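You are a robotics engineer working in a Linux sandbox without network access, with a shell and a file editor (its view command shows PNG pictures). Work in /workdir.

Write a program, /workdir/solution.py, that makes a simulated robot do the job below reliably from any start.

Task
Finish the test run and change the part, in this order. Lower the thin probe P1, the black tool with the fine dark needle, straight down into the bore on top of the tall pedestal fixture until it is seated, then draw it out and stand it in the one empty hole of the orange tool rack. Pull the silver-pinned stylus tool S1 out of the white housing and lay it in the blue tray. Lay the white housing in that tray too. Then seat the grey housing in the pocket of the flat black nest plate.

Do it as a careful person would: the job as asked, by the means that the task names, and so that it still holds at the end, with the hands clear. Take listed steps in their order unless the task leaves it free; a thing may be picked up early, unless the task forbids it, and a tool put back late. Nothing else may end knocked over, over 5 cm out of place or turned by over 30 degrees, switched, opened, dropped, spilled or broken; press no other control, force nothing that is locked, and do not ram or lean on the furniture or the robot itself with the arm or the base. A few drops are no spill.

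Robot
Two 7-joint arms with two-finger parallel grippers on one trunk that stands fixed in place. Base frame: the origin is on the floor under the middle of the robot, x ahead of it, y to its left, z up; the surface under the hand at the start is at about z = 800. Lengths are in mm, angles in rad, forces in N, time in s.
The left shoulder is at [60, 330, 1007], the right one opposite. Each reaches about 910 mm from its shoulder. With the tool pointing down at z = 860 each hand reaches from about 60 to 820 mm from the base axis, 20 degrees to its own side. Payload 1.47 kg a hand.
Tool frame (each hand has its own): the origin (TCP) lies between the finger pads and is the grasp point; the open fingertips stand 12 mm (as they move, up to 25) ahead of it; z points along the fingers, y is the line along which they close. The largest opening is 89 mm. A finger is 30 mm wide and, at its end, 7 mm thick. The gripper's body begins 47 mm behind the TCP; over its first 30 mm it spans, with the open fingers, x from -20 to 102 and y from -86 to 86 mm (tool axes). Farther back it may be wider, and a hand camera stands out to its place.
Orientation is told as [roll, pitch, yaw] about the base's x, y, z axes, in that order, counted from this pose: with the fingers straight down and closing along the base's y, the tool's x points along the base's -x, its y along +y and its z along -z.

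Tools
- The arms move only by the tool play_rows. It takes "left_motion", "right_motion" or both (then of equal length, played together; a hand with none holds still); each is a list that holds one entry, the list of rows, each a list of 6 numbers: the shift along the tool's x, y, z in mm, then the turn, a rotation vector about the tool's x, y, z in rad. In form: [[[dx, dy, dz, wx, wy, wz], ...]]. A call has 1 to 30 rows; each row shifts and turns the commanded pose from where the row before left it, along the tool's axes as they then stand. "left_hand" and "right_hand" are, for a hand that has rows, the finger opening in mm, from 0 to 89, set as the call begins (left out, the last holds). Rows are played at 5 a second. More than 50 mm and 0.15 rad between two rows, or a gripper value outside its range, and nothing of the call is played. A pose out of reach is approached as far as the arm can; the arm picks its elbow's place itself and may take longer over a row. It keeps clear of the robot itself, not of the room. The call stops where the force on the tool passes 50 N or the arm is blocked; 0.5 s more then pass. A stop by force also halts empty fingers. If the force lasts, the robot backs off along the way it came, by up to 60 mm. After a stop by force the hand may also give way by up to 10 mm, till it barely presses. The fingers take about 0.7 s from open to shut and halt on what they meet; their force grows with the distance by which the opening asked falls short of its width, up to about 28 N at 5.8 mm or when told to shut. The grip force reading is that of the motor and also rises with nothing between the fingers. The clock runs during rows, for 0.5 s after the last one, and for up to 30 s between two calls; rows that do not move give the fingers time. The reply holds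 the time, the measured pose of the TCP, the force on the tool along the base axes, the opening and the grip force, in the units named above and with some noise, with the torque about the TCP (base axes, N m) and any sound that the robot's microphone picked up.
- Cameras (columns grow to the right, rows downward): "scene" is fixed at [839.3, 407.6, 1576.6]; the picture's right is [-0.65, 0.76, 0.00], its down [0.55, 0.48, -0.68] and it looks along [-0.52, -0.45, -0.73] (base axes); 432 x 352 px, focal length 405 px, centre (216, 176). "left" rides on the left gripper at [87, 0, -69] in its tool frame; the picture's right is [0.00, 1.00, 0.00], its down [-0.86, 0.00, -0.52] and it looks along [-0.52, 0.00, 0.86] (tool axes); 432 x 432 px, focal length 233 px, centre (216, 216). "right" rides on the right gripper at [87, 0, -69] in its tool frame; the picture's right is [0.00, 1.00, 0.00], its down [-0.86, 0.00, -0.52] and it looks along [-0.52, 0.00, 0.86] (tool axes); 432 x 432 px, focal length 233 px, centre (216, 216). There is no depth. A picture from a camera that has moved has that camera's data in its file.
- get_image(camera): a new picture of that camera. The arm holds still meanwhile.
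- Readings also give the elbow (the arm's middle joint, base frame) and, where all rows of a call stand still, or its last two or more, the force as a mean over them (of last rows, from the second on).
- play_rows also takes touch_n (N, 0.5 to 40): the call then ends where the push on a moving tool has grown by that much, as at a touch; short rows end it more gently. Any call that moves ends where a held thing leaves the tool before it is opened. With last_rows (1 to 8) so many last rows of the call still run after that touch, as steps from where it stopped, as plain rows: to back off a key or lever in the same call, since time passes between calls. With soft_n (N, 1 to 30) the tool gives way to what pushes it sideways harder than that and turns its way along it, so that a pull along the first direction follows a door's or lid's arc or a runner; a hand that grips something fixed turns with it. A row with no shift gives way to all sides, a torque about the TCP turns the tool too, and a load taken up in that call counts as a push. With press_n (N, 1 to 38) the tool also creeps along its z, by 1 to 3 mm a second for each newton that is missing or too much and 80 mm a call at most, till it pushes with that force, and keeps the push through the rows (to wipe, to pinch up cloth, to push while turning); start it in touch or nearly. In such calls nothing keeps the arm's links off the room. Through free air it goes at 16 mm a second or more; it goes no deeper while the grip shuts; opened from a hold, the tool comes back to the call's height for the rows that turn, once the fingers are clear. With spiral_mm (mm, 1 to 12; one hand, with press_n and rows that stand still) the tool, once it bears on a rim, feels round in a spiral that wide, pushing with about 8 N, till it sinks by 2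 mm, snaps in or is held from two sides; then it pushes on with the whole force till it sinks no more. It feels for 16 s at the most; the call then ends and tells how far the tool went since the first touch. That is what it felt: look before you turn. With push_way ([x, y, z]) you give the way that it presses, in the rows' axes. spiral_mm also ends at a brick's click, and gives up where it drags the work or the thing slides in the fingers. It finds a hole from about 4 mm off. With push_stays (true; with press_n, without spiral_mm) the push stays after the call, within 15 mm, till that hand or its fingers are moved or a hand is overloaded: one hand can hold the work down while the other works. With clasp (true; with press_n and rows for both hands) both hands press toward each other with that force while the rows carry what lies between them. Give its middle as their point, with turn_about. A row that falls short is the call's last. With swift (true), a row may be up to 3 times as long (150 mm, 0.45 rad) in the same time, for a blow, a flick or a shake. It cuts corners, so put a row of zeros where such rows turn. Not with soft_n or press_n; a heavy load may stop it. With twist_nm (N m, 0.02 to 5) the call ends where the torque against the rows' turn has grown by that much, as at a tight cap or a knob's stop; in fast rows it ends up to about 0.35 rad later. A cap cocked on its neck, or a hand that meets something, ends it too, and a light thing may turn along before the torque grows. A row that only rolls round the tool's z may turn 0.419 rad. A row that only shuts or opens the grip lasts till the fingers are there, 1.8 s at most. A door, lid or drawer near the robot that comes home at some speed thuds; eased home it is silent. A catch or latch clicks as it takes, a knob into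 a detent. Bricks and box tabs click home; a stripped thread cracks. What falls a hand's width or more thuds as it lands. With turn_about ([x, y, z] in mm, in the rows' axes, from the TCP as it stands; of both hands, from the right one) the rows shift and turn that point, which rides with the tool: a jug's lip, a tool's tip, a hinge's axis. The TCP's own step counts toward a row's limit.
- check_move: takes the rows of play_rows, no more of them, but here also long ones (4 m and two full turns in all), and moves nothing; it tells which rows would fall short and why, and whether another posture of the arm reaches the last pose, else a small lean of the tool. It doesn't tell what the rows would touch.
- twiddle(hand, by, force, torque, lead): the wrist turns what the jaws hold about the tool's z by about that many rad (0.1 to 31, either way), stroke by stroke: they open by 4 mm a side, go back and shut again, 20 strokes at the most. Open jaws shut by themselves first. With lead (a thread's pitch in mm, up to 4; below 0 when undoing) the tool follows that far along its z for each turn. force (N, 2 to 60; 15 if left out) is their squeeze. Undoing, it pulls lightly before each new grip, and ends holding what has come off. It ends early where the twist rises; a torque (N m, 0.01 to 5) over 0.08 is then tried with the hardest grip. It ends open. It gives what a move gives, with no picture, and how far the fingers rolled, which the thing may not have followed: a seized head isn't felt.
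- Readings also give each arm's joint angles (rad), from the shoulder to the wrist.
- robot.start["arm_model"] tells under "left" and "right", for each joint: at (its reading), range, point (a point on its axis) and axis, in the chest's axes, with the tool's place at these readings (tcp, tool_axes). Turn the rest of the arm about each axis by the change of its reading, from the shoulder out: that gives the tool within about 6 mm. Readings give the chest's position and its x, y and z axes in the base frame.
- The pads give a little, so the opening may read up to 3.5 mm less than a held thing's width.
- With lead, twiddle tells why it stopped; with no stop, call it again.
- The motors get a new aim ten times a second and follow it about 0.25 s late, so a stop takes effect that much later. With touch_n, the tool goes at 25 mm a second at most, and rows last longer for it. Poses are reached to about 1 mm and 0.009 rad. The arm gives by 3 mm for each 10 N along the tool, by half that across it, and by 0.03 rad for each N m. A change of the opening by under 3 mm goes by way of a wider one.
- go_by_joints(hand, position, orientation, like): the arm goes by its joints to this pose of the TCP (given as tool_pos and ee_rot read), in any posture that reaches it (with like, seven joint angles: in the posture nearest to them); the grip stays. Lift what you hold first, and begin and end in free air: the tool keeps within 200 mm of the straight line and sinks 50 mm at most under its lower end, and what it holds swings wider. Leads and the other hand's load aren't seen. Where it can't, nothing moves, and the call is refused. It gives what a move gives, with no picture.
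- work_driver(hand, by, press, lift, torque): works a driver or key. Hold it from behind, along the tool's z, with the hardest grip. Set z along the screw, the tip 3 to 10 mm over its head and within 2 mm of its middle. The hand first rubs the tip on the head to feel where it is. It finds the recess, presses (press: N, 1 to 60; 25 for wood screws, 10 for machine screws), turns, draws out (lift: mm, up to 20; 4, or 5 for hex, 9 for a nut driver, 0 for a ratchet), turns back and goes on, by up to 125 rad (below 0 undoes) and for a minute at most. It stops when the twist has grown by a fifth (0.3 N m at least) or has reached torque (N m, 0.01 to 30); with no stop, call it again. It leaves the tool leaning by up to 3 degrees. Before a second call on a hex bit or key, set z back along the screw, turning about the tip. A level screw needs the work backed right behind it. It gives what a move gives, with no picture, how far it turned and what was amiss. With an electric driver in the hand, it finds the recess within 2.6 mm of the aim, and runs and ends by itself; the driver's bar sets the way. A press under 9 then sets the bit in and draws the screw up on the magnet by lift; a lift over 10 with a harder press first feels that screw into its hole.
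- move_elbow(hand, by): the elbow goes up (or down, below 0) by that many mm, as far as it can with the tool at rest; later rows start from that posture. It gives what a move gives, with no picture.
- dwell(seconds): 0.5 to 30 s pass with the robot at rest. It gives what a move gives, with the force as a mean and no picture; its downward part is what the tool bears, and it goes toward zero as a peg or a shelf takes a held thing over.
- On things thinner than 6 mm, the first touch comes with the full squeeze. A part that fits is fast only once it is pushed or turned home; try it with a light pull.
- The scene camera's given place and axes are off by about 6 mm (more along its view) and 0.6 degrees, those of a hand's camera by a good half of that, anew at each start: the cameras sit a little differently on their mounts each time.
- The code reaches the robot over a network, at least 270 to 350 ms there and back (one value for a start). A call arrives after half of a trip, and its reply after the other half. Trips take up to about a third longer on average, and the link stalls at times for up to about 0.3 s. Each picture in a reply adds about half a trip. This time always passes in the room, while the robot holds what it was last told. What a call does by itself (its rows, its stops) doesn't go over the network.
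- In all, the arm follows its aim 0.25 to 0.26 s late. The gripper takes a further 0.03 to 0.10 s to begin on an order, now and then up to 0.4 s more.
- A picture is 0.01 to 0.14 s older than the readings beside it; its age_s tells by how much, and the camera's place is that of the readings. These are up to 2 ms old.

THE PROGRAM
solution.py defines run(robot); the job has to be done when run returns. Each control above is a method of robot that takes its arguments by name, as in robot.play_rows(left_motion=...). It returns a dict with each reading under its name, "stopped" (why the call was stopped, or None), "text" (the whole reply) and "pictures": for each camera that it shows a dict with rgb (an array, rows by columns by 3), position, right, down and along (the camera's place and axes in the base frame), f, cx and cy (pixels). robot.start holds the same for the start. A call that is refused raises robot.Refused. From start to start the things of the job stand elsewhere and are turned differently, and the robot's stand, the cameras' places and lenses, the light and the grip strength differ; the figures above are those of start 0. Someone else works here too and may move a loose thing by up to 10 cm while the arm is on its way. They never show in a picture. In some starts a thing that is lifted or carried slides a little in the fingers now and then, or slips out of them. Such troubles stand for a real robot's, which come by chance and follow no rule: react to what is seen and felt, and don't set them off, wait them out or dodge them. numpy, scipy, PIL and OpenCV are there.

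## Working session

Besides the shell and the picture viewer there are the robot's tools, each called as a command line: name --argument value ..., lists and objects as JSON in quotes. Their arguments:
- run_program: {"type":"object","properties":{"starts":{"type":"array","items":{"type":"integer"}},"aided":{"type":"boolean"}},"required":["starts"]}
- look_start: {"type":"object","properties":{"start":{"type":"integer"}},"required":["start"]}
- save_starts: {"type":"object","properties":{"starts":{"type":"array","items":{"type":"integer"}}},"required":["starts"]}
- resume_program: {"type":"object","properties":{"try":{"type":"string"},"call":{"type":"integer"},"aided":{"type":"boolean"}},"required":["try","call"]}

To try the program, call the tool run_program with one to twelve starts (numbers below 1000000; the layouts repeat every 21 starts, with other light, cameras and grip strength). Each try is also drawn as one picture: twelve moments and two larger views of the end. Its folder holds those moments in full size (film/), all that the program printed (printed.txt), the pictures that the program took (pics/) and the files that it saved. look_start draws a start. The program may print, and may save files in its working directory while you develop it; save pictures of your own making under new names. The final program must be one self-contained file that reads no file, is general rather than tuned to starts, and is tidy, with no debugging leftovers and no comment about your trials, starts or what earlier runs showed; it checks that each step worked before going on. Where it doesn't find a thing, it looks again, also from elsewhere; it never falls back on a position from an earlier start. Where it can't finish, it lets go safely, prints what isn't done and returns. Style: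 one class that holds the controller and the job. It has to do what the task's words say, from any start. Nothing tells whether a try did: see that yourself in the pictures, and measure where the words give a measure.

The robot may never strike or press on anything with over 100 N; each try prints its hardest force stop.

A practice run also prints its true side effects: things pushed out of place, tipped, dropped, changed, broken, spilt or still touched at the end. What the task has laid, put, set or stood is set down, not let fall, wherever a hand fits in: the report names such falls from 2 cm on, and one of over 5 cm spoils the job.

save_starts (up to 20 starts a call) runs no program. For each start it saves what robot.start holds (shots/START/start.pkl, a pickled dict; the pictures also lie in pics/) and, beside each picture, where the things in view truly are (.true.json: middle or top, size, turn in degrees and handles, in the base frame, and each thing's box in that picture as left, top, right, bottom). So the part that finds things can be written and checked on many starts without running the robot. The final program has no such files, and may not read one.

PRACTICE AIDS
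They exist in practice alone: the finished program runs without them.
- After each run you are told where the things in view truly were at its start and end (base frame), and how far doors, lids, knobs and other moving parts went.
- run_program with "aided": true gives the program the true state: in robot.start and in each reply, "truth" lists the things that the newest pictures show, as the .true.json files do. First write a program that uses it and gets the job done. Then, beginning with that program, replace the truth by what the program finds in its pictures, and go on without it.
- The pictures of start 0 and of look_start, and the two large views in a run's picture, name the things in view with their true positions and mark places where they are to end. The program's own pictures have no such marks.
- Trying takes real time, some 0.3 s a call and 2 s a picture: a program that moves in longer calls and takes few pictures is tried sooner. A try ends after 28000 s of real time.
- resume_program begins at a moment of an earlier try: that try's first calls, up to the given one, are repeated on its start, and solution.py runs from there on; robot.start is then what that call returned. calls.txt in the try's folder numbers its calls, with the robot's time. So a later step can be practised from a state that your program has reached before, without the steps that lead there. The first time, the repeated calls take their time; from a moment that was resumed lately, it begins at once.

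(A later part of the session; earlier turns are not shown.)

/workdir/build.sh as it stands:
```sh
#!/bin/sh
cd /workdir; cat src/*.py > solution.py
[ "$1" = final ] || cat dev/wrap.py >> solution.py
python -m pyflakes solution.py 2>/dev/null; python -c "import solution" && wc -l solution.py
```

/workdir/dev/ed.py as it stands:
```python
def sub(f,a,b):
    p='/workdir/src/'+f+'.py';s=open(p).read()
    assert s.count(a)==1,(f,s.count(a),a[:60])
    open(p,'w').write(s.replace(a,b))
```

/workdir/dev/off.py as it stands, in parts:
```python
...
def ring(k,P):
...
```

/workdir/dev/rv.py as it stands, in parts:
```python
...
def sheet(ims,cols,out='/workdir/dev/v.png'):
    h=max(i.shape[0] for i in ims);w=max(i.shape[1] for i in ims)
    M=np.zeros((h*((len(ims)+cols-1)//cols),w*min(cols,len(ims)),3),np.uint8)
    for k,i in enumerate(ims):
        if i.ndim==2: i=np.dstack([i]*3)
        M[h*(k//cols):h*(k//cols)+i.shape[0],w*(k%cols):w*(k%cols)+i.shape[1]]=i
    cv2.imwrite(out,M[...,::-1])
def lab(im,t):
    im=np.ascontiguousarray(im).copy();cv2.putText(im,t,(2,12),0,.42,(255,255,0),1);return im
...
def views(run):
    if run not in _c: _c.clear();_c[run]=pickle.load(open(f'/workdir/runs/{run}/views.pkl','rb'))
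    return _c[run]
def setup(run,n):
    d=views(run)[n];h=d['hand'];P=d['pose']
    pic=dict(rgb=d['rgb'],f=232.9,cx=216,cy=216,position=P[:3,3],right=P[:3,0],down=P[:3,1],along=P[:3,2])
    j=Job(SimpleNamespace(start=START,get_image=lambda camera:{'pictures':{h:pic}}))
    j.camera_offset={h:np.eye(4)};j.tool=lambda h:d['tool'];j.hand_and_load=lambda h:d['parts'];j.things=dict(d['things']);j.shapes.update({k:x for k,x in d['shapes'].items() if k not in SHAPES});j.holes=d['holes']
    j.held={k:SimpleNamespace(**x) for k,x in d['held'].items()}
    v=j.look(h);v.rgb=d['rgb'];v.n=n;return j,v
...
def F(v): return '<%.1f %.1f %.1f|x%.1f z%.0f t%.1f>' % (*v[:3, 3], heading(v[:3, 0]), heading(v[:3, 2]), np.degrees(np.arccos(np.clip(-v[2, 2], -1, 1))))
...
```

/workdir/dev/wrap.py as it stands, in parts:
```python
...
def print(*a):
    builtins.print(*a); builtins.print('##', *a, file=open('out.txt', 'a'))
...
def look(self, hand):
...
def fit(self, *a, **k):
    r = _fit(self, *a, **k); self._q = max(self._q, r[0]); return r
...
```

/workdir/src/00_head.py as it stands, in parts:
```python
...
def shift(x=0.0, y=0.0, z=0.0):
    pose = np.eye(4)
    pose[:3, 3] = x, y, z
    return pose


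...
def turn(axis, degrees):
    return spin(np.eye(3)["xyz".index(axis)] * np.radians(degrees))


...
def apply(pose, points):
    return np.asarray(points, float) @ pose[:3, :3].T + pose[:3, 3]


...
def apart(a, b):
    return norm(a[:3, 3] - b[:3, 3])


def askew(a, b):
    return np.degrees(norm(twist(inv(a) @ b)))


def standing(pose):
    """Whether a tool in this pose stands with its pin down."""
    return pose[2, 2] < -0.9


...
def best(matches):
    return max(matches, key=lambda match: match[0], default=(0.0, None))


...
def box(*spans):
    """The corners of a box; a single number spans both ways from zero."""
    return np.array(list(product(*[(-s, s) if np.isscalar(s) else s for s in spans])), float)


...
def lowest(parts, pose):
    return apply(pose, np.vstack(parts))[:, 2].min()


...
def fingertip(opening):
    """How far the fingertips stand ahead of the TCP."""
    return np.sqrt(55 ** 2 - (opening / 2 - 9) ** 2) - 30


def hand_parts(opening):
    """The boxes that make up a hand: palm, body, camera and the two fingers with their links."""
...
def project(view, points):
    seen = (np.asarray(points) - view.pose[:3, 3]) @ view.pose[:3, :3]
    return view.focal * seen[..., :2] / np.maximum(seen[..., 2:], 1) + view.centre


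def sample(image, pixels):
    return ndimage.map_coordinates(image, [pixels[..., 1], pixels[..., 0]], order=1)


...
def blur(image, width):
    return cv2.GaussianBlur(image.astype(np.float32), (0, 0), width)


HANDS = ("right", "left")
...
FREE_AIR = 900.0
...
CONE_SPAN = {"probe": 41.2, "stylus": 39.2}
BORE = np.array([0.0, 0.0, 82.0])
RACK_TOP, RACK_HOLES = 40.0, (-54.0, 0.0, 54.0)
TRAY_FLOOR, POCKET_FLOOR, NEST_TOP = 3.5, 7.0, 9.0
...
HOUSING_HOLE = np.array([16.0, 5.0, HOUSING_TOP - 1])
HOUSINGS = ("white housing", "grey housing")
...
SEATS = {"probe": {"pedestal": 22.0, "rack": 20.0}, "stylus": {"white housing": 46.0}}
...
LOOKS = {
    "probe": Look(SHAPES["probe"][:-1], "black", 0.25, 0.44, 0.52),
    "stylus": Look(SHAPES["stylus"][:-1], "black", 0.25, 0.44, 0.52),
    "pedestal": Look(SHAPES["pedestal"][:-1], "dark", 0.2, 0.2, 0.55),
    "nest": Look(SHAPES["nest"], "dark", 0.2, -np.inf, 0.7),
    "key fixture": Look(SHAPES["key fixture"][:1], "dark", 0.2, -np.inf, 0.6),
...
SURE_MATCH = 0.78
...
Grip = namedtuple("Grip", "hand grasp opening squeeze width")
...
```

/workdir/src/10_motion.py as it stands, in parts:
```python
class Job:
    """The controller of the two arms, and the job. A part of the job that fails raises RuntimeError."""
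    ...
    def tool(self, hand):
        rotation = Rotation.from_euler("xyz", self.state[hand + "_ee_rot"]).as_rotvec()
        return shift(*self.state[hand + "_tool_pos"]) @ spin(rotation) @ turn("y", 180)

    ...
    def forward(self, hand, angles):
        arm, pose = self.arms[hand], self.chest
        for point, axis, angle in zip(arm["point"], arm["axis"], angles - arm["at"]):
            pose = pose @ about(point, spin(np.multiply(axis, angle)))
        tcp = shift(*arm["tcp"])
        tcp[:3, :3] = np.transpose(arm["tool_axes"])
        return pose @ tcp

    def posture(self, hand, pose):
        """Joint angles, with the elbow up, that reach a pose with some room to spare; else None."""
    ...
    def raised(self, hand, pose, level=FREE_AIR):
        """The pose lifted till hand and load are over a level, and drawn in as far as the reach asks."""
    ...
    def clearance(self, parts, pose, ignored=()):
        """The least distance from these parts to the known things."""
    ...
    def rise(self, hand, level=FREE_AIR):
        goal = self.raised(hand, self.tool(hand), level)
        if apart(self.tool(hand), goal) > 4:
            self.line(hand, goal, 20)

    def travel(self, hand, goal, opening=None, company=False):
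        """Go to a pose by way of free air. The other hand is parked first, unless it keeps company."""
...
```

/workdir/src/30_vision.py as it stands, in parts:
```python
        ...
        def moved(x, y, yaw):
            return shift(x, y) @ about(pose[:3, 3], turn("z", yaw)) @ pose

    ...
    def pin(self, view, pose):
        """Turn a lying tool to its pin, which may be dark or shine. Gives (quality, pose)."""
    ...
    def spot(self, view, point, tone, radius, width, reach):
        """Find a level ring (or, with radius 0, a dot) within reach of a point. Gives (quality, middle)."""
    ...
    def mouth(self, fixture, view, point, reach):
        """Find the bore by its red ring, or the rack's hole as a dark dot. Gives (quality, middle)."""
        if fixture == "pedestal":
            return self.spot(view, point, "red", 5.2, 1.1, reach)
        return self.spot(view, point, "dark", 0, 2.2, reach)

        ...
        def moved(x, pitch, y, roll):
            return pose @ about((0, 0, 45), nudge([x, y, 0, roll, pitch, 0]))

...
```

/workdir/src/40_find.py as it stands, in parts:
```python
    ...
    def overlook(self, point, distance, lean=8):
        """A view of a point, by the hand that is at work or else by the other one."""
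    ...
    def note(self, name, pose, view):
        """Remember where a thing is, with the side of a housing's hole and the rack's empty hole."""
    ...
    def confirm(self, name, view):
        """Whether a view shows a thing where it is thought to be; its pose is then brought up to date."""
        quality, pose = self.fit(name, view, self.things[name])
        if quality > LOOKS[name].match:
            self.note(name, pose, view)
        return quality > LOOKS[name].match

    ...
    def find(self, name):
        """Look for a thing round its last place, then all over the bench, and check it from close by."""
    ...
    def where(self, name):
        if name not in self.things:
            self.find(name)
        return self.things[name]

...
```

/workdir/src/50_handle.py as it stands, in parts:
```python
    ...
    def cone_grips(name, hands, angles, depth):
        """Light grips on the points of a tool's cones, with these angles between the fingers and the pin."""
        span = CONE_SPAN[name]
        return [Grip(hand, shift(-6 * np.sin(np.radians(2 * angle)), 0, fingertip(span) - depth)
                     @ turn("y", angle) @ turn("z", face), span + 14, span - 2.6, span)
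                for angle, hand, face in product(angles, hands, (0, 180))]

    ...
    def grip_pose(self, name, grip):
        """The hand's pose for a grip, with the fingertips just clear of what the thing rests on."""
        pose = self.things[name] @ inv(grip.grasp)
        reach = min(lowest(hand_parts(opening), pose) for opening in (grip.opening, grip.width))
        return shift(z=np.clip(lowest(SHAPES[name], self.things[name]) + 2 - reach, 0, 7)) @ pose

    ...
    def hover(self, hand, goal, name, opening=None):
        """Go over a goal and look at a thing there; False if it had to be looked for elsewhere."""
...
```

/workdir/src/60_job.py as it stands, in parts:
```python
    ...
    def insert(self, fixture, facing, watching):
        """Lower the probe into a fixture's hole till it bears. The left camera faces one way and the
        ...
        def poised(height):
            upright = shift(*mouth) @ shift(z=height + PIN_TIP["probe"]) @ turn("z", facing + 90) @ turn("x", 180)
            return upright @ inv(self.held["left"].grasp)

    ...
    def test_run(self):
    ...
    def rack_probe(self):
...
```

```bash
cd /workdir && sed -n '/test_run/,$p' runs/030_start21/out.txt | grep -v "settle -> True\|test_run()\|insert(ped" | cut -c1-190 | head -110
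```

```text
   104 pick(probe)
    138 confirm(probe view16) -> True 0.89 <602.7 -4.5 810.0|x106.3 z106 t90.0>
      145 line -> False err [-0.4  0.2  5.2] 0.0 F [-0.3, 0.0, 0.0]
    145 sink -> False err [-0.9  0.3 16.4] F [-0.3, 0.0, 0.0] low 818.28
   ! pick the right hand met something on its way to the probe w 25.7 89.0
## While seating probe P1 in the pedestal's bore: the right hand met something on its way to the probe
   146 pick(probe)
       TRUE thin probe tool [551.  53. 810.] [-164.0, 90, [800.0, 820.0]]
    153 confirm(probe view17) -> False 0.00 <602.7 -4.5 810.0|x106.3 z106 t90.0>
    153 find(probe)
     160 candidates(probe [view18]) -> [[0.77 <557.0 30.2 810.0|x105.8 z105 t90.0> view18]] 
     166 candidates(probe [view19]) -> [[0.78 <556.9 30.2 810.0|x105.9 z105 t90.0> view19]] 
    176 confirm(probe view20) -> True 0.84 <557.1 30.9 810.0|x107.0 z106 t90.0>
    186 sink -> True err [-0.6  0.9  1.7] F [0.0, -0.7, -0.1] low 803.67
    190 close_on(probe right <549.1 57.5 826.4|x105.9 z-164 t0.2>) -> None w 13.1 f 27.9 G <-27.8 0.0 16.4|x179.9 z-0 t90.0>
   192 pick -> right 
   192 hand_over()
    215 close_on(probe left <539.3 -85.8 864.4|x9.7 z-85 t55.9>) -> None w 19.9 f 28.1 G <0.1 0.0 17.0|x90.0 z0 t167.7>
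   235 confirm(pedestal view21) -> True 0.67 <647.5 89.5 800.0|x-0.4 z0 t180.0>
   ! sight_needle the pedestal's hole is not seen w 0.3 19.9
## While seating probe P1 in the pedestal's bore: the pedestal's hole is not seen
    FORCED DROP probe <646.6 90.3 969.2|x104.8 z-165 t0.3>
   ! glide the probe slipped out of the fingers w 0.3 0.1
## While seating probe P1 in the pedestal's bore: the probe slipped out of the fingers
   252 find(probe)
       TRUE thin probe tool [648.  92. 882.] [-161.0, 4, [849.0, 916.0]]
    259 stands_in(probe pedestal [view24]) -> True 0.90 <649.6 92.3 904.0|x-72.7 z107 t0.0>
   259 pick(probe)
    268 confirm(probe view25) -> False 0.00 <649.6 92.3 904.0|x-72.7 z107 t0.0>
    268 find(probe)
     276 stands_in(probe pedestal [view26]) -> True 0.92 <649.9 92.1 904.0|x-70.6 z109 t0.0>
       TRUE thin probe tool [658.  68. 882.] [-170.0, 4, [849.0, 915.0]]
    284 confirm(probe view27) -> False 0.00 <649.9 92.1 904.0|x-70.6 z109 t0.0>
    284 find(probe)
     292 stands_in(probe pedestal [view28]) -> False 0.00 None
     298 candidates(probe [view29]) -> [[0.65 <689.3 43.8 809.0|x96.7 z0 t180.0> view29] [0.46 <640.5 53.3 810.0|x100.7 z99 t90.0> view29]] 
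     304 candidates(probe [view30]) -> [[0.58 <645.3 49.8 809.0|x94.3 z0 t180.0> view30] [0.51 <671.5 50.6 809.0|x90.2 z0 t180.0> view30]] 
     309 candidates(probe [view31]) -> [[0.58 <645.1 51.3 809.0|x90.7 z0 t180.0> view31]] 
   309 pick(probe)
   309 pick(probe)
    323 confirm(probe view32) -> True 0.56 <644.2 50.3 809.0|x92.7 z0 t180.0>
    333 sink -> True err [-0.2 -1.3  2.1] F [-0.1, -0.1, 0.5] low 805.18
    ! close_on the probe is not in the right hand w 38.9 87.7
## While seating probe P1 in the pedestal's bore: the probe is not in the right hand
   342 pick(probe)
   342 pick(probe)
    345 line -> True err [ 0.1 -0.5 -6.4] 0.8 F [0.6, -0.8, 0.7]
       TRUE thin probe tool [649.  70. 882.] [-170.0, 4, [849.0, 916.0]]
    347 confirm(probe view33) -> True 0.57 <636.0 51.5 809.0|x90.0 z0 t180.0>
    352 confirm(probe view34) -> True 0.57 <635.3 52.0 809.0|x93.0 z0 t180.0>
    362 sink -> True err [0.2 0.6 2.1] F [-0.1, -0.3, 0.2] low 805.19
    ! close_on the probe is not in the right hand w 39.3 87.7
## While seating probe P1 in the pedestal's bore: the probe is not in the right hand
   371 pick(probe)
   371 pick(probe)
    373 line -> True err [ 0.8 -0.9 -6.7] 0.4 F [0.1, -0.7, -1.3]
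       TRUE thin probe tool [641.  71. 882.] [-171.0, 4, [849.0, 916.0]]
    376 confirm(probe view35) -> False 0.51 <635.3 52.0 809.0|x93.0 z0 t180.0>
    376 find(probe)
     383 candidates(probe [view36]) -> [[0.59 <652.7 51.6 809.0|x86.9 z0 t180.0> view36] [0.49 <626.6 51.6 810.0|x93.5 z84 t90.0> view36]] 
     389 candidates(probe [view37]) -> [[0.58 <622.5 56.1 809.0|x-1.5 z0 t180.0> view37] [0.50 <653.1 51.7 809.0|x86.1 z0 t180.0> view37]] 
     395 candidates(probe [view38]) -> [[0.61 <651.6 50.9 809.0|x83.4 z0 t180.0> view38] [0.55 <683.6 95.2 810.0|x-169.1 z-169 t90.0> view38]] 
    405 confirm(probe view39) -> True 0.58 <654.5 52.5 809.0|x89.4 z0 t180.0>
    415 sink -> True err [ 0.5 -0.3  1.5] F [-0.9, 0.5, -0.9] low 804.41
    ! close_on the probe is not in the right hand w 39.5 87.7
## While seating probe P1 in the pedestal's bore: the probe is not in the right hand
   424 drag_clear(probe)
    442 line -> False err [ 0.6 -0.4 25.5] 0.3 F [-0.4, 0.5, 1.4]
    449 move_by(left [ -0. -35.   0.] 1.20) -> True low 903.88
   450 pick(probe)
    450 find(probe)
        TRUE thin probe tool [649.  74. 883.] [161.0, 5, [850.0, 917.0]]
     458 candidates(probe [view40]) -> [[0.62 <659.5 55.0 809.0|x88.2 z0 t180.0> view40]] 
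     464 candidates(probe [view41]) -> [[0.62 <659.7 55.3 810.0|x88.1 z79 t90.0> view41] [0.55 <682.8 79.3 809.0|x165.3 z0 t180.0> view41]] 
   464 pick(probe)
   464 drag_clear(probe)
    480 line -> False err [-1.  -0.1 12.6] 0.4 F [0.2, 0.4, 1.9]
    487 move_by(left [ -0. -35.   0.] 1.20) -> True low 843.94
   489 pick(probe)
    489 find(probe)
        TRUE thin probe tool [644.  55. 882.] [-79.0, 4, [849.0, 916.0]]
     499 candidates(probe [view42]) -> [[0.72 <662.4 40.0 809.0|x107.0 z0 t180.0> view42] [0.64 <631.2 35.9 809.0|x19.1 z0 t180.0> view42]] 
     504 candidates(probe [view43]) -> [[0.54 <622.1 62.0 809.0|x20.6 z0 t180.0> view43] [0.49 <662.2 40.7 809.0|x110.6 z0 t180.0> view43]] 
     510 candidates(probe [view44]) -> [[0.50 <637.3 31.6 809.0|x108.4 z0 t180.0> view44] [0.47 <680.2 48.8 809.0|x153.7 z0 t180.0> view44]] 
   510 pick(probe)
    523 confirm(probe view45) -> True 0.59 <621.1 61.7 809.0|x18.1 z0 t180.0>
    533 sink -> True err [ 1.  -1.1  1.6] F [0.1, 0.6, -0.2] low 804.71
    ! close_on the probe is not in the right hand w 38.1 88.4
## While seating probe P1 in the pedestal's bore: the probe is not in the right hand
   541 pick(probe)
   541 pick(probe)
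       TRUE thin probe tool [644.  65. 882.] [-80.0, 4, [849.0, 916.0]]
    546 confirm(probe view46) -> True 0.54 <621.3 71.4 809.0|x17.6 z0 t180.0>
    550 confirm(probe view47) -> False 0.50 <621.3 71.4 809.0|x17.6 z0 t180.0>
    550 find(probe)
     556 candidates(probe [view48]) -> [[0.61 <658.9 48.8 809.0|x107.6 z0 t180.0> view48] [0.47 <629.6 43.9 809.0|x20.2 z0 t180.0> view48]] 
     562 candidates(probe [view49]) -> [[0.61 <621.8 70.4 809.0|x18.8 z0 t180.0> view49]] 
     567 candidates(probe [view50]) -> [[0.56 <660.1 47.4 809.0|x108.4 z0 t180.0> view50] [0.51 <685.5 94.8 810.0|x-167.0 z-170 t90.0> view50]] 
    575 confirm(probe view51) -> True 0.56 <621.2 71.8 809.0|x18.7 z0 t180.0>
      580 line -> False err [-0.1  0.4  3.3] 0.1 F [0.0, -0.2, -0.7]
    580 sink -> False err [ 0.2  0.4 26. ] F [0.0, -0.2, -0.7] low 829.02
   ! pick the right hand met something on its way to the probe w 55.4 88.4
## While seating probe P1 in the pedestal's bore: the right hand met something on its way to the probe
   582 pick(probe)
   582 pick(probe)
    592 confirm(probe view52) -> False 0.00 <621.2 71.8 809.0|x18.7 z0 t180.0>
    592 find(probe)
     600 candidates(probe [view53]) -> [[0.48 <642.5 43.4 809.0|x104.6 z0 t180.0> view53]] 
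     606 candidates(probe [view54]) -> [[0.50 <629.7 43.4 809.0|x22.9 z0 t180.0> view54]] 
     606 survey()
```

```bash
cd /workdir && python dev/rv.py 030_start21:21,22,23,24,25,26,27,28; python - <<'E'
import sys; sys.path.insert(0,'/workdir/dev')
from rv import *
for n in range(15,30):
    d=views('030_start21')[n]; print(n,d['hand'],d['time'],F(d['tool']),[ (t['name'][:9],t.get('centre',t.get('top')),t['yaw']) for t in d['truth'] if t['name'] in('pedestal fixture bore','thin probe tool')])
E
```

```text
15 right 103.7 <617.3 57.8 954.8|x144.7 z59 t30.0> [('thin prob', [597.0, 17.0, 810.0], -164.0), ('pedestal ', [647.0, 91.0, 850.0], -90.0)]
16 right 137.7 <603.5 -6.8 913.2|x108.1 z-135 t0.3> [('thin prob', [597.0, 17.0, 810.0], -164.0), ('pedestal ', [647.0, 91.0, 850.0], -90.0)]
17 right 152.7 <603.1 -8.2 924.3|x106.2 z163 t0.2> [('thin prob', [551.0, 53.0, 810.0], -164.0), ('pedestal ', [647.0, 91.0, 850.0], -90.0)]
18 right 160.1 <523.9 -51.7 1024.8|x31.3 z30 t27.1> [('thin prob', [551.0, 53.0, 810.0], -164.0), ('pedestal ', [647.0, 91.0, 850.0], -90.0)]
19 right 165.6 <496.7 -13.8 917.8|x36.0 z36 t27.1> [('thin prob', [551.0, 53.0, 810.0], -164.0), ('pedestal ', [647.0, 91.0, 850.0], -90.0)]
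20 right 175.8 <557.1 27.2 912.2|x105.0 z-143 t0.3> [('thin prob', [551.0, 53.0, 810.0], -164.0), ('pedestal ', [647.0, 91.0, 850.0], -90.0)]
21 left 235.4 <643.0 89.6 985.8|x-165.2 z15 t12.5> [('thin prob', [646.0, 91.0, 947.0], -165.0), ('pedestal ', [647.0, 91.0, 850.0], -90.0)]
22 left 242.7 <643.2 89.4 986.0|x-165.2 z15 t12.1> [('thin prob', [646.0, 90.0, 947.0], -165.0), ('pedestal ', [647.0, 91.0, 850.0], -90.0)]
23 right 242.7 <589.4 14.4 964.9|x-7.1 z74 t50.0> [('thin prob', [646.0, 90.0, 947.0], -165.0), ('pedestal ', [647.0, 91.0, 850.0], -90.0)]
24 left 259.4 <528.6 138.7 935.8|x-22.5 z-22 t61.0> [('thin prob', [648.0, 92.0, 882.0], -161.0), ('pedestal ', [647.0, 91.0, 850.0], -90.0)]
25 left 268.2 <624.8 84.6 986.6|x16.9 z-163 t12.2> [('thin prob', [648.0, 92.0, 882.0], -161.0), ('pedestal ', [647.0, 91.0, 850.0], -90.0)]
26 left 275.8 <529.2 137.2 936.7|x-22.0 z-22 t61.4> [('thin prob', [648.0, 92.0, 882.0], -161.0), ('pedestal ', [647.0, 91.0, 850.0], -90.0)]
27 left 284.5 <625.5 83.9 986.7|x19.6 z-161 t11.9> [('thin prob', [658.0, 68.0, 882.0], -170.0), ('pedestal ', [658.0, 69.0, 850.0], -90.0)]
28 left 291.8 <528.4 137.8 935.6|x-21.9 z-23 t60.9> [('thin prob', [658.0, 68.0, 882.0], -170.0), ('pedestal ', [658.0, 69.0, 850.0], -90.0)]
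29 left 297.9 <565.7 126.4 1025.0|x-21.7 z-22 t26.9> [('thin prob', [658.0, 68.0, 882.0], -170.0), ('pedestal ', [658.0, 69.0, 850.0], -90.0)]
```

View /workdir/dev/v.png

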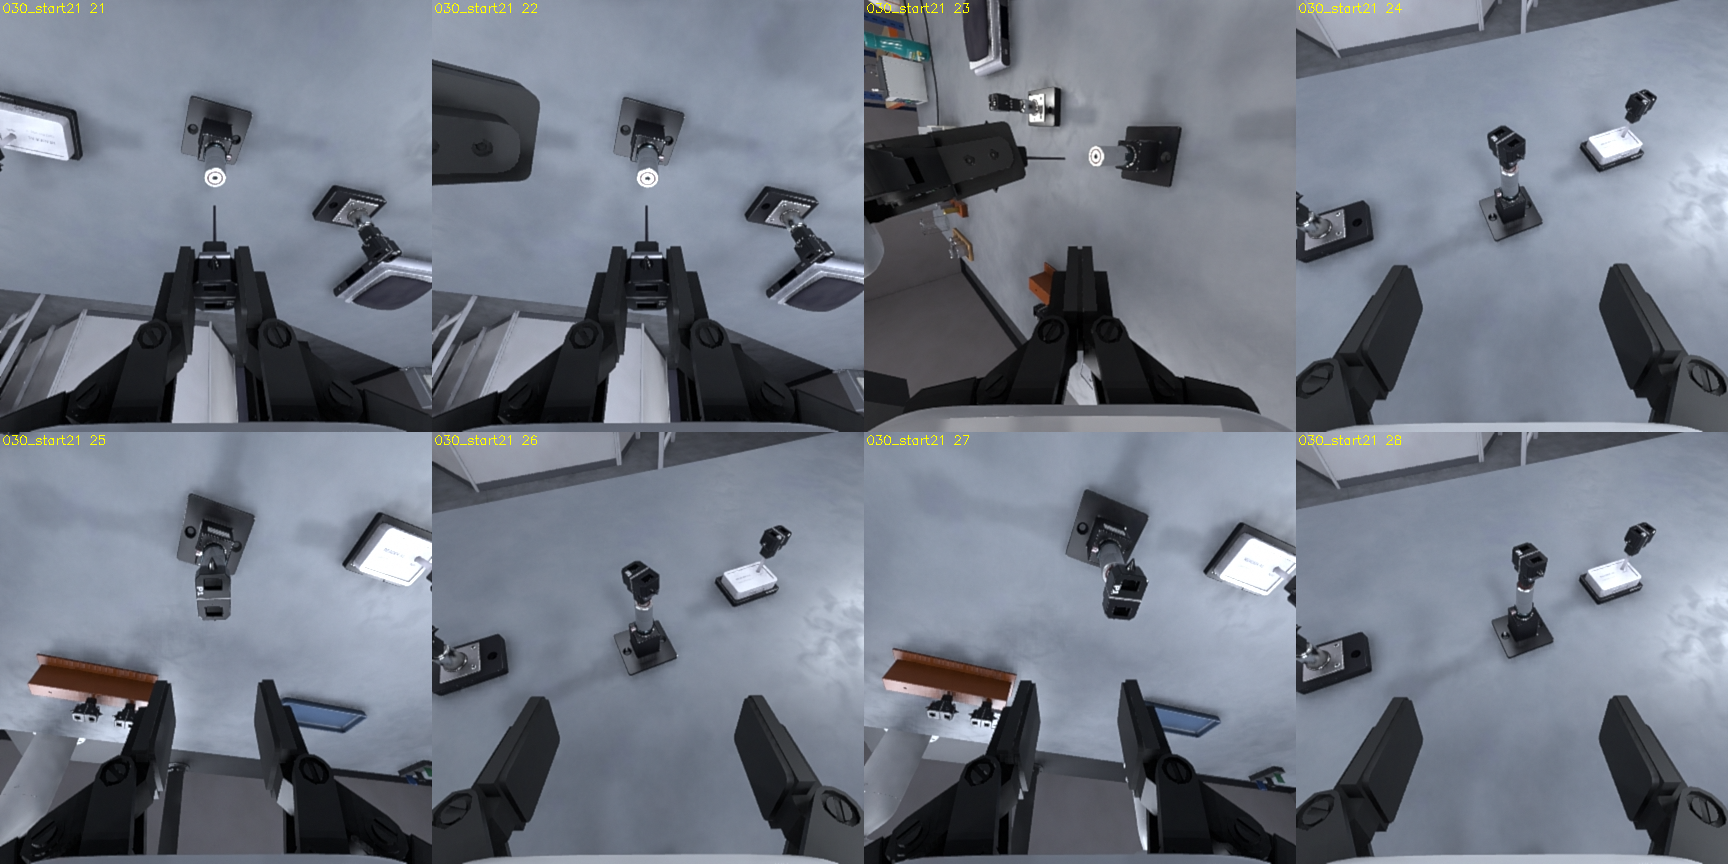

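```bash
cd /workdir && cat > dev/ctx.sh <<'E'
#!/bin/sh
# context before each trouble other than a slip
grep -v "settle -> True\|test_run()\|insert(ped\|rack_probe()\|insert(rack\|^##" /workdir/runs/$1/out.txt | grep -B${2:-6} -A${3:-2} -P "^ *! (?!.*slipped)" | sed 's/^ *//' | cut -c1-175
E
chmod +x dev/ctx.sh; for s in 9 14 15 18; do echo "=== $s"; dev/ctx.sh 030_start$s 5 3; done; echo === 16; dev/ctx.sh 030_start16 8 4
```

```text
=== 9
420 candidates(probe [view37]) -> [[0.67 <515.6 139.7 809.0|x127.3 z0 t180.0> view37]] 
420 pick(probe)
420 pick(probe)
435 confirm(probe view38) -> True 0.65 <515.4 140.2 809.0|x126.5 z0 t180.0>
444 sink -> True err [-0.7  0.7  1.2] F [-0.1, -0.2, 0.1] low 804.07
! close_on the probe is not in the right hand w 38.3 87.5
448 pick(probe)
448 pick(probe)
453 confirm(probe view39) -> True 0.64 <517.9 141.3 809.0|x130.2 z0 t180.0>
=== 14
188 sink -> True err [-0.4 -0.4  1.1] F [-0.5, 0.6, 0.4] low 803.06
192 close_on(probe right <550.8 -29.0 827.3|x108.9 z-71 t0.2>) -> None w 13.2 f 28.0 G <-28.1 0.0 17.4|x-0.0 z0 t89.8>
194 pick -> right 
194 hand_over()
212 line -> False err [-0.2 11.7  7.4] 0.2 F [0.4, 0.7, -0.7]
! close_on the probe is not in the left hand w 13.2 0.0
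217 hand_over()
236 line -> False err [-0.1  8.4  4.7] 0.3 F [0.0, 0.9, -0.4]
! close_on the probe is not in the left hand w 13.2 0.0
241 put_aside(right)
241 put(right)
261 line -> False err [-0.   0.3  2.5] 0.0 F [0.5, 0.1, 0.7]
--
498 candidates(stylus [view37]) -> [[0.94 <475.2 -212.1 810.0|x132.4 z132 t90.0> view37]] 
503 candidates(stylus [view38]) -> [[0.91 <475.5 -212.2 810.0|x132.0 z132 t90.0> view38]] 
503 pick(stylus)
514 confirm(stylus view39) -> True 0.96 <475.4 -212.1 810.0|x131.4 z131 t90.0>
524 sink -> True err [-0.4 -0.   1.4] F [0.5, 0.3, -0.5] low 803.44
! close_on the stylus is not in the right hand w 16.0 42.5
528 lay_stylus()
528 pick(stylus)
533 confirm(stylus view40) -> True 0.97 <474.3 -212.9 810.0|x130.4 z130 t90.0>
542 sink -> True err [-0.5 -0.1  0.9] F [-0.6, 0.8, -0.1] low 803.02
! close_on the stylus is not in the right hand w 16.0 42.5
546 lay_stylus()
546 pick(stylus)
556 confirm(stylus view41) -> False 0.00 <474.3 -212.9 810.0|x130.4 z130 t90.0>
--
579 find(stylus)
588 candidates(stylus [view45]) -> [[0.93 <473.4 -214.2 810.0|x130.7 z131 t90.0> view45] [0.51 <161.5 -258.8 810.0|x-68.6 z-72 t90.0> view45]] 
593 candidates(stylus [view46]) -> [[0.94 <473.6 -214.2 810.0|x129.6 z130 t90.0> view46]] 
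604 confirm(stylus view47) -> True 0.93 <473.6 -214.1 810.0|x129.7 z130 t90.0>
614 sink -> True err [-0.1  0.3  1.4] F [-0.8, -0.4, 0.7] low 803.35
! close_on the stylus is not in the right hand w 15.7 42.5
617 lay_stylus()
617 drag_clear(stylus)
640 line -> False err [ 0.8 -0.2  4. ] 0.1 F [0.5, -0.2, 0.7]
=== 15
459 pick(stylus)
473 confirm(stylus view38) -> True 0.57 <690.2 -44.8 866.5|x124.9 z-55 t0.0>
477 confirm(stylus view39) -> True 0.63 <689.4 -44.1 866.5|x114.6 z-65 t0.0>
492 confirm(stylus view40) -> True 0.58 <690.6 -45.8 866.5|x106.7 z-73 t0.0>
501 sink -> True err [ 0.7 -1.2  2.6] F [0.0, 0.3, -0.2] low 827.02
! close_on the stylus is not in the left hand w 53.1 36.4
505 lay_stylus()
505 pick(stylus)
519 confirm(stylus view41) -> False 0.00 <690.6 -45.8 866.5|x106.7 z-73 t0.0>
=== 18
624 candidates(white housing [view48]) -> [[1.00 <395.5 -92.1 803.5|x91.1 z0 t180.0> view48]] 
624 seat_grey_housing()
624 pick(grey housing)
633 confirm(grey housing view49) -> True 0.95 <197.8 93.0 800.0|x31.9 z0 t180.0>
642 sink -> True err [0.1 0.1 2.5] F [-0.4, 0.3, -0.8] low 809.85
! close_on the grey housing is not in the right hand w 0.2 42.3
650 seat_grey_housing()
650 pick(grey housing)
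TRUE reader housing [238.  35. 807.] [29.0, 0, [800.0, 814.0]]
=== 16
279 lay_stylus()
279 pick(stylus)
296 confirm(stylus view29) -> True 0.58 <690.4 -143.2 866.5|x-122.5 z57 t0.0>
300 confirm(stylus view30) -> True 0.53 <691.4 -141.2 866.5|x-111.8 z68 t0.0>
304 confirm(stylus view31) -> True 0.59 <689.2 -142.5 866.5|x-99.7 z80 t0.0>
308 confirm(stylus view32) -> False 0.44 <689.2 -142.5 866.5|x-99.7 z80 t0.0>
308 find(stylus)
316 stands_in(stylus white housing [view33]) -> True 1.00 <689.0 -143.8 866.5|x-174.3 z6 t0.0>
! pick the stylus is not seen from over it w 87.8 42.4
316 lay_stylus()
316 pick(stylus)
324 confirm(stylus view34) -> True 0.97 <690.2 -143.6 866.5|x-173.8 z6 t0.0>
334 sink -> True err [0.6 0.4 1. ] F [0.4, -0.4, -0.5] low 825.44
```

```bash
cd /workdir && awk '$2>258 && $2<293' runs/030_start21/calls.txt | tr '\n' ';'; cat > /tmp/a.py <<'E'
import sys; sys.path.insert(0,'/workdir/dev')
from rv import *
V=views('030_start21')
j,v=setup('030_start21',27)
print('fit',j.fit('probe',v,j.things['probe'])[0])
j.hand_and_load=lambda h:hand_parts(42)
for a,b in((24,25),(25,26),(26,27)):
    A,B=[j.posture('left',j.raised('left',V[n]['tool'],945)) for n in (a,b)]
    P=[j.forward('left',A+(B-A)*t) for t in np.linspace(0,1,21)]
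    print(a,b,min(j.clearance(hand_parts(42),p) for p in P),min(lowest(hand_parts(42),p) for p in P))
j,v=setup('030_start21',25)
LOOKS['probe']=LOOKS['probe']._replace(inside=-9)
print(j.fit('probe',v,j.things['probe'])[0])
for n in (22,23):
    j,v=setup('030_start21',n)
    m=apply(j.things['pedestal'],BORE)
    print(n,j.mouth('pedestal',v,m,6),j.spot(v,m,'dark',5.2,1.1,6),j.spot(v,m,'light',7.7,1.3,6))
E
python /tmp/a.py
```

```text
135 259.4 s play_rows;136 259.9 s get_image;137 261.9 s play_rows;138 263.3 s play_rows;139 266.9 s go_by_joints;140 268.2 s play_rows;141 268.6 s get_image;142 270.4 s play_rows;143 274.1 s go_by_joints;144 275.8 s play_rows;145 276.2 s get_image;146 278.2 s play_rows;147 279.6 s play_rows;148 283.3 s go_by_joints;149 284.5 s play_rows;150 284.9 s get_image;151 286.6 s play_rows;152 290.4 s go_by_joints;153 291.8 s play_rows;154 292.2 s get_image;fit 0.0
24 25 0.0 911.2484315125276
25 26 0.0 909.9632308501101
26 27 0.0 910.0589550245429
0.8470812432171534
22 (0.4769447445869446, array([645.11,  91.31, 882.  ])) (0.140681192278862, array([651.71,  91.31, 882.  ])) (0.5056495666503906, array([646.51,  91.51, 882.  ]))
23 (0.7820984721183777, array([646.31,  90.71, 882.  ])) (0.1643291711807251, array([651.31,  89.91, 882.  ])) (0.5186154246330261, array([646.31,  90.71, 882.  ]))
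```

```bash
cd /workdir && cat > dev/t13.py <<'E'
import sys; sys.path.insert(0,'/workdir/dev')
from rv import *
D=[]
for run in sorted(os.path.basename(os.path.dirname(f)) for f in glob.glob('/workdir/runs/0[23][0239]_*/views.pkl')):
    if run<'022': continue
    V=views(run)
    for n,d in enumerate(V):
        if 'pedestal' not in d['things']: continue
        m=apply(V[min(17,len(V)-1)]['things']['pedestal'],BORE)
        sight='left' in d['held'] and d['held']['left']['name']=='probe' and norm(d['tool'][:3,3]-m)<150
        if (4<=n<16 and n%3==0) or sight:
            j,v=setup(run,n)
            q,mid=j.mouth('pedestal',v,m,8)
            s=np.arange(-100,101)*0.2;x,y=np.meshgrid(s,s);px=project(v,mid+np.dstack([x,y,0*x]))
            D.append((q,run,n,sight,np.dstack([sample(v.rgb[...,k].astype(float),px) for k in range(3)]).astype(np.uint8),{t:sample(v.tones[t],px) for t in('red','light','dark')},mid-m))
pickle.dump(D,open('/tmp/ring.pkl','wb'))
D.sort(key=lambda d:d[0]);print(len(D),np.array([d[0] for d in D])[::4])
sheet([lab(cv2.resize(d[4],(140,140)),'%.2f %s %d%s'%(d[0],d[1][1:3]+'_'+d[1][9:],d[2],'*'*int(d[3]))) for d in D[:20]+D[20::len(D)//11]][:30],10)
E
python dev/t13.py
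```

```text
194 [0.32 0.52 0.54 0.58 0.59 0.61 0.66 0.67 0.67 0.68 0.73 0.73 0.74 0.75 0.76 0.76 0.78 0.78 0.79 0.81 0.81 0.81 0.82 0.82 0.83 0.83 0.83 0.84 0.84 0.84 0.85 0.85 0.86 0.86 0.86 0.87 0.87 0.88 0.88 0.88 0.89 0.89 0.9
 0.9  0.9  0.91 0.91 0.92 0.93]
```

View /workdir/dev/v.png

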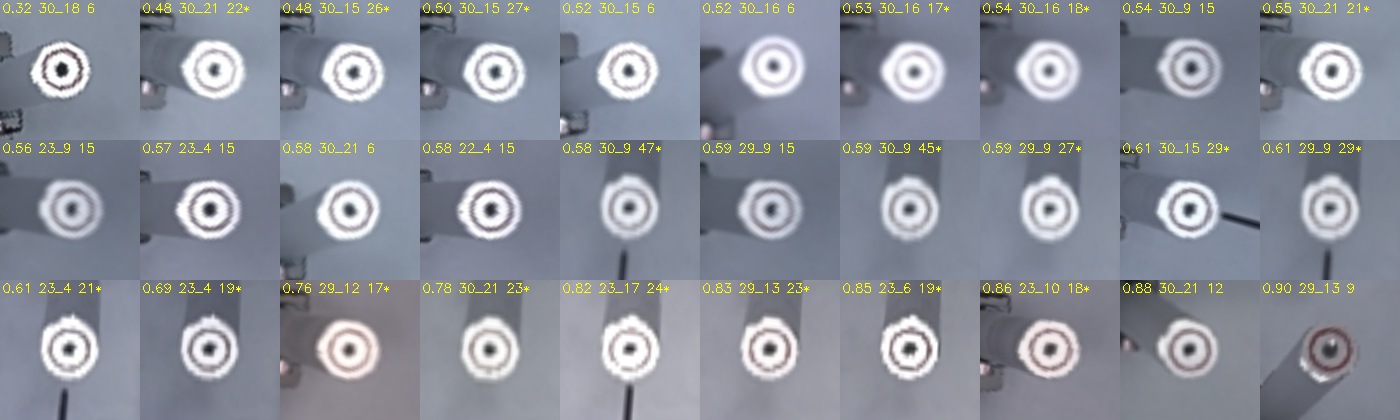

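```bash
cd /workdir && cat > /tmp/a.py <<'E'
import sys; sys.path.insert(0,'/workdir/dev')
from rv import *
D=pickle.load(open('/tmp/ring.pkl','rb'));D.sort(key=lambda d:d[0])
R=[]
for d in D:
    v=SimpleNamespace(pose=shift(z=-1e5),focal=1e5/0.2,centre=100,tones=d[5])
    q,m=Job.spot(None,v,np.zeros(3),'dark',0,1.6,2.4);R.append((d[0],q,*m[:2]))
R=np.array(R)
print(R[:14].T);print(R[14::8].T)
for lo,hi in((0,.6),(.6,.7),(.7,.8),(.8,.86),(.86,1)):
    k=(R[:,0]>=lo)&(R[:,0]<hi);print(lo,k.sum(),np.quantile(R[k,1],[0,.25,.5,1]),np.quantile(norm(R[k,2:],axis=1),[.5,.9,1]))
k=np.argsort(-norm(R[:,2:],axis=1))[:20]
def mk(i):
    im=D[i][4].copy();cv2.circle(im,tuple(int(a) for a in 100+R[i,2:]*5),1,(0,255,0),-1);cv2.circle(im,(100,100),1,(255,0,0),-1);return lab(im[30:170,30:170],'%.2f %.2f'%tuple(R[i,:2]))
sheet([mk(i) for i in k],10)
E
python /tmp/a.py
```

```text
[[ 0.32  0.48  0.48  0.5   0.52  0.52  0.53  0.54  0.54  0.55  0.56  0.57  0.58  0.58]
 [ 0.91  0.97  0.96  0.96  0.96  0.98  0.97  0.97  0.96  0.97  0.95  0.95  0.96  0.95]
 [-2.4   1.2   1.    1.6  -0.4   1.    1.4  -0.2   0.4   0.6   0.6   0.    0.    0.2 ]
 [ 0.    0.    0.8   0.6   0.4  -1.2   0.6   0.2  -0.6   0.4  -0.2  -0.2   0.    0.  ]]
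[[ 0.58  0.65  0.67  0.71  0.74  0.76  0.77  0.78  0.81  0.82  0.83  0.83  0.84  0.84  0.85  0.86  0.87  0.88  0.88  0.9   0.9   0.91  0.92]
 [ 0.96  0.93  0.95  0.94  0.95  0.97  0.96  0.95  0.95  0.96  0.96  0.97  0.82  0.89  0.91  0.96  0.92  0.96  0.95  0.93  0.93  0.87  0.92]
 [-0.2   0.    0.   -0.2  -0.2  -0.2  -0.2  -0.2  -0.2  -0.2  -0.2   0.   -0.2   0.    0.   -0.2  -0.4   0.   -0.2  -0.2  -0.2  -0.4  -0.2 ]
 [-0.6   0.   -0.2   0.    0.    0.   -0.2  -0.2  -0.2   0.    0.   -0.2   0.6   0.   -0.2   0.    0.   -0.2  -0.2  -0.2  -0.2   0.2  -0.2 ]]
0 18 [0.91 0.95 0.96 0.98] [0.63 1.61 2.4 ]
0.6 20 [0.93 0.94 0.95 0.97] [0.28 0.45 0.57]
0.7 37 [0.77 0.93 0.95 0.98] [0.2  0.28 0.89]
0.8 59 [0.82 0.92 0.95 0.98] [0.2  0.4  0.85]
0.86 60 [0.74 0.87 0.92 0.96] [0.28 0.57 0.72]
```

View /workdir/dev/v.png

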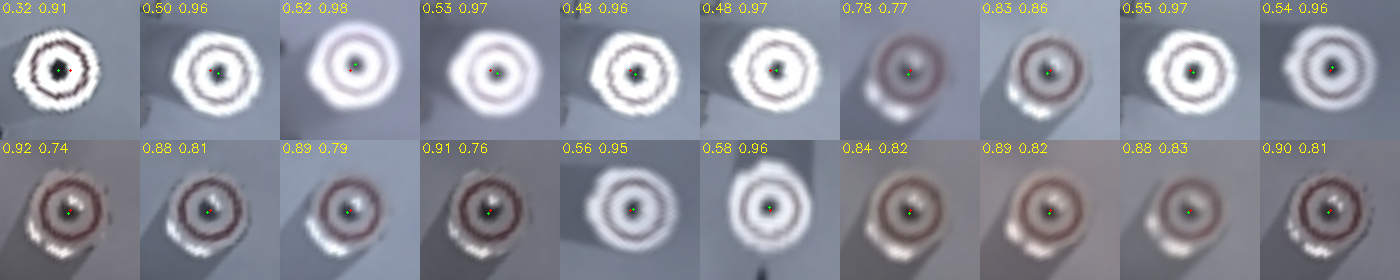

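```bash
cd /workdir && cat > /tmp/e.py <<'E'
import sys; sys.path.insert(0,'dev')
from ed import sub
sub('30_vision','''        """Find the bore by its red ring, or the rack's hole as a dark dot. Gives (quality, middle)."""
        if fixture == "pedestal":
            return self.spot(view, point, "red", 5.2, 1.1, reach)
        return self.spot(view, point, "dark", 0, 2.2, reach)
''','''        """Find the rack's hole as a dark dot, or the bore as one in a red ring. Gives (quality, middle)."""
        if fixture == "rack":
            return self.spot(view, point, "dark", 0, 2.2, reach)
        ring, ring_middle = self.spot(view, point, "red", 5.2, 1.1, reach)
        dot, dot_middle = self.spot(view, ring_middle, "dark", 0, 1.6, 3)
        return np.sqrt(max(ring * dot, 0)), dot_middle if dot > min(0.9, ring + 0.1) else ring_middle
''')
sub('30_vision','''        if not (inside.size and np.quantile(inside, 0.35) > least):
''','''        if not (inside.size and np.quantile(inside, 0.35) > least or standing(pose)):
''')
sub('40_find','''        """Remember where a thing is, with the side of a housing's hole and the rack's empty hole."""
        def darkness(point):
            return sample(blur(view.tones["dark"], 1.2), project(view, apply(pose, [point])))[0]

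        if name in HOUSINGS and darkness(HOUSING_HOLE * (-1, -1, 1)) > darkness(HOUSING_HOLE) + 0.15:
            pose = pose @ turn("z", 180)
        if name == "rack":
            if "rack" not in self.things:
                empty = min(RACK_HOLES, key=lambda x: sum(darkness((x + aside, 0, 65)) for aside in (-9, 9)))
''','''        """Remember where a thing is; of the rack also which hole has no tool's dark head over it."""
        def darkness(x):
            return sample(blur(view.tones["dark"], 1.2), project(view, apply(pose, box((x - 9, x + 9), 0, (65,))))).sum()

        if name == "rack":
            if "rack" not in self.things:
                empty = min(RACK_HOLES, key=darkness)
''')
sub('40_find','''        quality, pose = self.fit(name, view, self.things[name])
        if quality > LOOKS[name].match:
            self.note(name, pose, view)
        return quality > LOOKS[name].match

    def stands_in(self, name, fixture, views):
        """Whether the views show a tool standing in a fixture's hole; its pose is then remembered."""
        seat = self.things[fixture] @ shift(*self.holes[fixture]) @ shift(z=SEATS[name][fixture])
        matches = [self.fit(name, view, seat @ turn("z", yaw) @ turn("y", 180))
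                   for view, yaw in product(views, range(0, 180, 18))]
        quality, pose = best(match for match in matches if apart(match[1], seat) < 7)
        if quality > LOOKS[name].match:
            self.note(name, pose, views[0])
        return quality > LOOKS[name].match
''','''        return self.accept(name, *self.fit(name, view, self.things[name]), view)

    def accept(self, name, quality, pose, view):
        good = pose is not None and quality > (STANDING_MATCH if standing(pose) else LOOKS[name].match)
        if good:
            self.note(name, pose, view)
        return good

    def hole(self, fixture):
        return apply(self.where(fixture), self.holes[fixture])

    def stands_in(self, name, fixture, view):
        """Whether a view shows a tool standing in a fixture's hole; its pose is then remembered."""
        matches = []
        for end, yaw in product((0, 180) if fixture in HOUSINGS else (0,), range(0, 180, 18)):
            seat = self.things[fixture] @ turn("z", end) @ shift(*self.holes[fixture]) @ shift(z=SEATS[name][fixture])
            quality, pose = self.fit(name, view, seat @ turn("z", yaw) @ turn("y", 180))
            matches.append((quality * (apart(pose, seat) < 7), pose))
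        return self.accept(name, *best(matches), view)

    def find_standing(self, name, fixture):
        """Whether a tool is found standing in a fixture, which may itself have been moved."""
        view = self.overlook(self.hole(fixture), 220, 42)
        if self.stands_in(name, fixture, view):
            return True
        if self.confirm(fixture, view):
            return False
        self.find(fixture)
        return self.stands_in(name, fixture, self.overlook(self.hole(fixture), 220, 42))
''')
sub('40_find','''                hole = apply(self.where(fixture), self.holes[fixture])
                if norm((hole - last)[:2]) < 25 and self.stands_in(name, fixture, [self.overlook(hole, 220, 42)]):
                    return
''','''                if norm((self.hole(fixture) - last)[:2]) < 45 and self.find_standing(name, fixture):
                    return
''')
sub('40_find','''            if best(matches)[0] > LOOKS[name].match:
                return self.note(name, *best(matches)[1:])
''','''            if matches and self.accept(name, *best(matches)):
                return
''')
sub('40_find','''good = pose is not None and quality >''','''good = quality >''')
sub('00_head','''SURE_MATCH = 0.78
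''','''STANDING_MATCH, SURE_MATCH = 0.68, 0.78
''')
sub('60_job','''        self.things["nest"] = pose @ shift(z=-POCKET_FLOOR)
        for closer, yaw in product((False, True), (0, 180)):
            self.things["white housing"] = pose @ turn("z", yaw)
            if self.stands_in("stylus", "white housing", [self.overlook(pose[:3, 3], 220, 42)] if closer else views):
                break
''','''        self.things.update({"white housing": pose, "nest": pose @ shift(z=-POCKET_FLOOR)})
        self.lost["stylus"] = pose
        self.find("stylus")
''')
sub('60_job','''        if not self.stands_in("probe", "rack", [self.look("left"), self.look("right")]):
''','''        if not any(self.stands_in("probe", "rack", self.look(hand)) for hand in HANDS):
''')
sub('60_job','''        mouth = apply(self.where(fixture), self.holes[fixture])
        self.travel("left", poised(32))
        if not self.confirm(fixture, self.look("left")):
            self.find(fixture)
            mouth = apply(self.things[fixture], self.holes[fixture])
            self.travel("left", poised(32))
        mouth = apply(self.things[fixture], self.holes[fixture])
''','''        mouth = self.hole(fixture)
        self.travel("left", poised(32))
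        if not self.confirm(fixture, self.look("left")):
            self.find(fixture)
            mouth = self.hole(fixture)
            self.travel("left", poised(32))
        mouth = self.hole(fixture)
''')
sub('60_job','''        goal = shift(*(self.tool("right") @ grasp)[:3, 3]) @ taking
        try:
''','''        goal = shift(*(self.tool("right") @ grasp)[:3, 3]) @ taking
        self.held["right"].makeshift = True
        try:
''')
sub('50_handle','''        """Go over a goal and look at a thing there; False if it had to be looked for elsewhere."""
        over = self.raised(hand, shift(z=60) @ goal @ shift(x=-30))
        self.travel(hand, over @ shift(y=(inv(over) @ goal)[1, 3]), opening)
        if self.confirm(name, self.look(hand)):
            return True
        self.find(name)
        return False
''','''        """Go over a goal and look at a thing there, from elsewhere if need be; False if it has moved."""
        before, over = self.things[name], self.raised(hand, shift(z=60) @ goal @ shift(x=-30))
        over = over @ shift(y=(inv(over) @ goal)[1, 3])
        self.travel(hand, over, opening)
        seen = self.confirm(name, self.look(hand))
        if not seen:
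            self.find(name)
        if apart(before, self.things[name]) > 7 or askew(before, self.things[name]) > 8:
            return False
        if not seen:
            self.travel(hand, over, opening)
        return True
''')
sub('50_handle','''            before = self.where(name)
            grip = next(''','''            lift = 40 if standing(self.where(name)) else 12
            grip = next(''')
sub('50_handle','''            if (self.hover(grip.hand, self.grip_pose(name, grip), name, grip.opening)
                    and apart(before, self.things[name]) < 7 and askew(before, self.things[name]) < 8):
''','''            if self.hover(grip.hand, self.grip_pose(name, grip), name, grip.opening):
''')
sub('50_handle','''(0, 0, 40 if standing(before) else 12)''','''(0, 0, lift)''')
sub('50_handle','''- grip.width < 2.5:''','''- grip.width < 4.5:''')
sub('50_handle','''    def cone_grips(name, hands, angles, depth):
        """Light grips on the points of a tool's cones, with these angles between the fingers and the pin."""
        span = CONE_SPAN[name]
        return [Grip(hand, shift(-6 * np.sin(np.radians(2 * angle)), 0, fingertip(span) - depth)
                     @ turn("y", angle) @ turn("z", face), span + 14, span - 2.6, span)
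                for angle, hand, face in product(angles, hands, (0, 180))]
''','''    def cone_grips(name, angles, depth):
        """Light grips on the points of a tool's cones, with these angles between the fingers and the pin."""
        span = CONE_SPAN[name]
        return [Grip(hand, shift(-6 * side, 0, fingertip(span) - depth) @ turn("y", side * angle) @ turn("z", face),
                     span + 14, span - 2.6, span)
                for angle, side, hand, face in product(angles, (1, -1), HANDS, (0, 180))]
''')
sub('50_handle','''self.cone_grips(name, HANDS, (90, -90, 55, -55, 125, -125, 155, -155), 7)''','''self.cone_grips(name, (90, 65, 115, 155), 7)''')
sub('60_job','''self.cone_grips("stylus", HANDS, (50, -50), 11)''','''self.cone_grips("stylus", [50], 11)''')
sub('10_motion','''        goal = self.raised(hand, goal, FREE_AIR + 45)
''','''        level = FREE_AIR + (45 if hand in self.held else 75)
        goal = self.raised(hand, goal, level)
''')
sub('10_motion','''        self.rise(hand, FREE_AIR + 45)
''','''        self.rise(hand, level)
''')
E
python /tmp/e.py && ./build.sh; grep -h "stands_in" runs/0{22,23,29,30}_*/out.txt | awk '{print $2,$3, $(NF-7),$(NF-6),$(NF-5)}' | sort | uniq -c | awk '{printf "%s ",$0} END{print ""}' | sed 's/stands_in(//g; s/  */ /g; s/-> //g'; grep -h "confirm(stylus.*866.5" runs/0{22,23,29,30}_*/out.txt | awk '{print $6}' | sort | tr '\n' ' '
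```

```text
1265 solution.py
 1 probe pedestal True 0.90 1 probe pedestal True 0.92 1 probe pedestal 194 probe pedestal 1 probe pedestal 238 probe pedestal 1 probe pedestal 292 probe pedestal 2 probe rack True 0.82 1 probe rack True 0.86 1 probe rack True 0.95 1 probe rack True 0.96 2 probe rack True 0.97 5 probe rack True 0.98 6 probe rack True 0.99 1 stylus white True 0.95 2 stylus white True 0.97 1 stylus white True 0.98 3 stylus white True 0.99 20 stylus white True 1.00 24 stylus white white housing [view0 
0.00 0.44 0.53 0.57 0.58 0.58 0.58 0.59 0.63 0.71 0.92 0.94 0.97 0.97 0.97 0.97 0.97 0.97 0.97 0.97 0.98 0.98 0.98 0.99 0.99 0.99 0.99 0.99 
```

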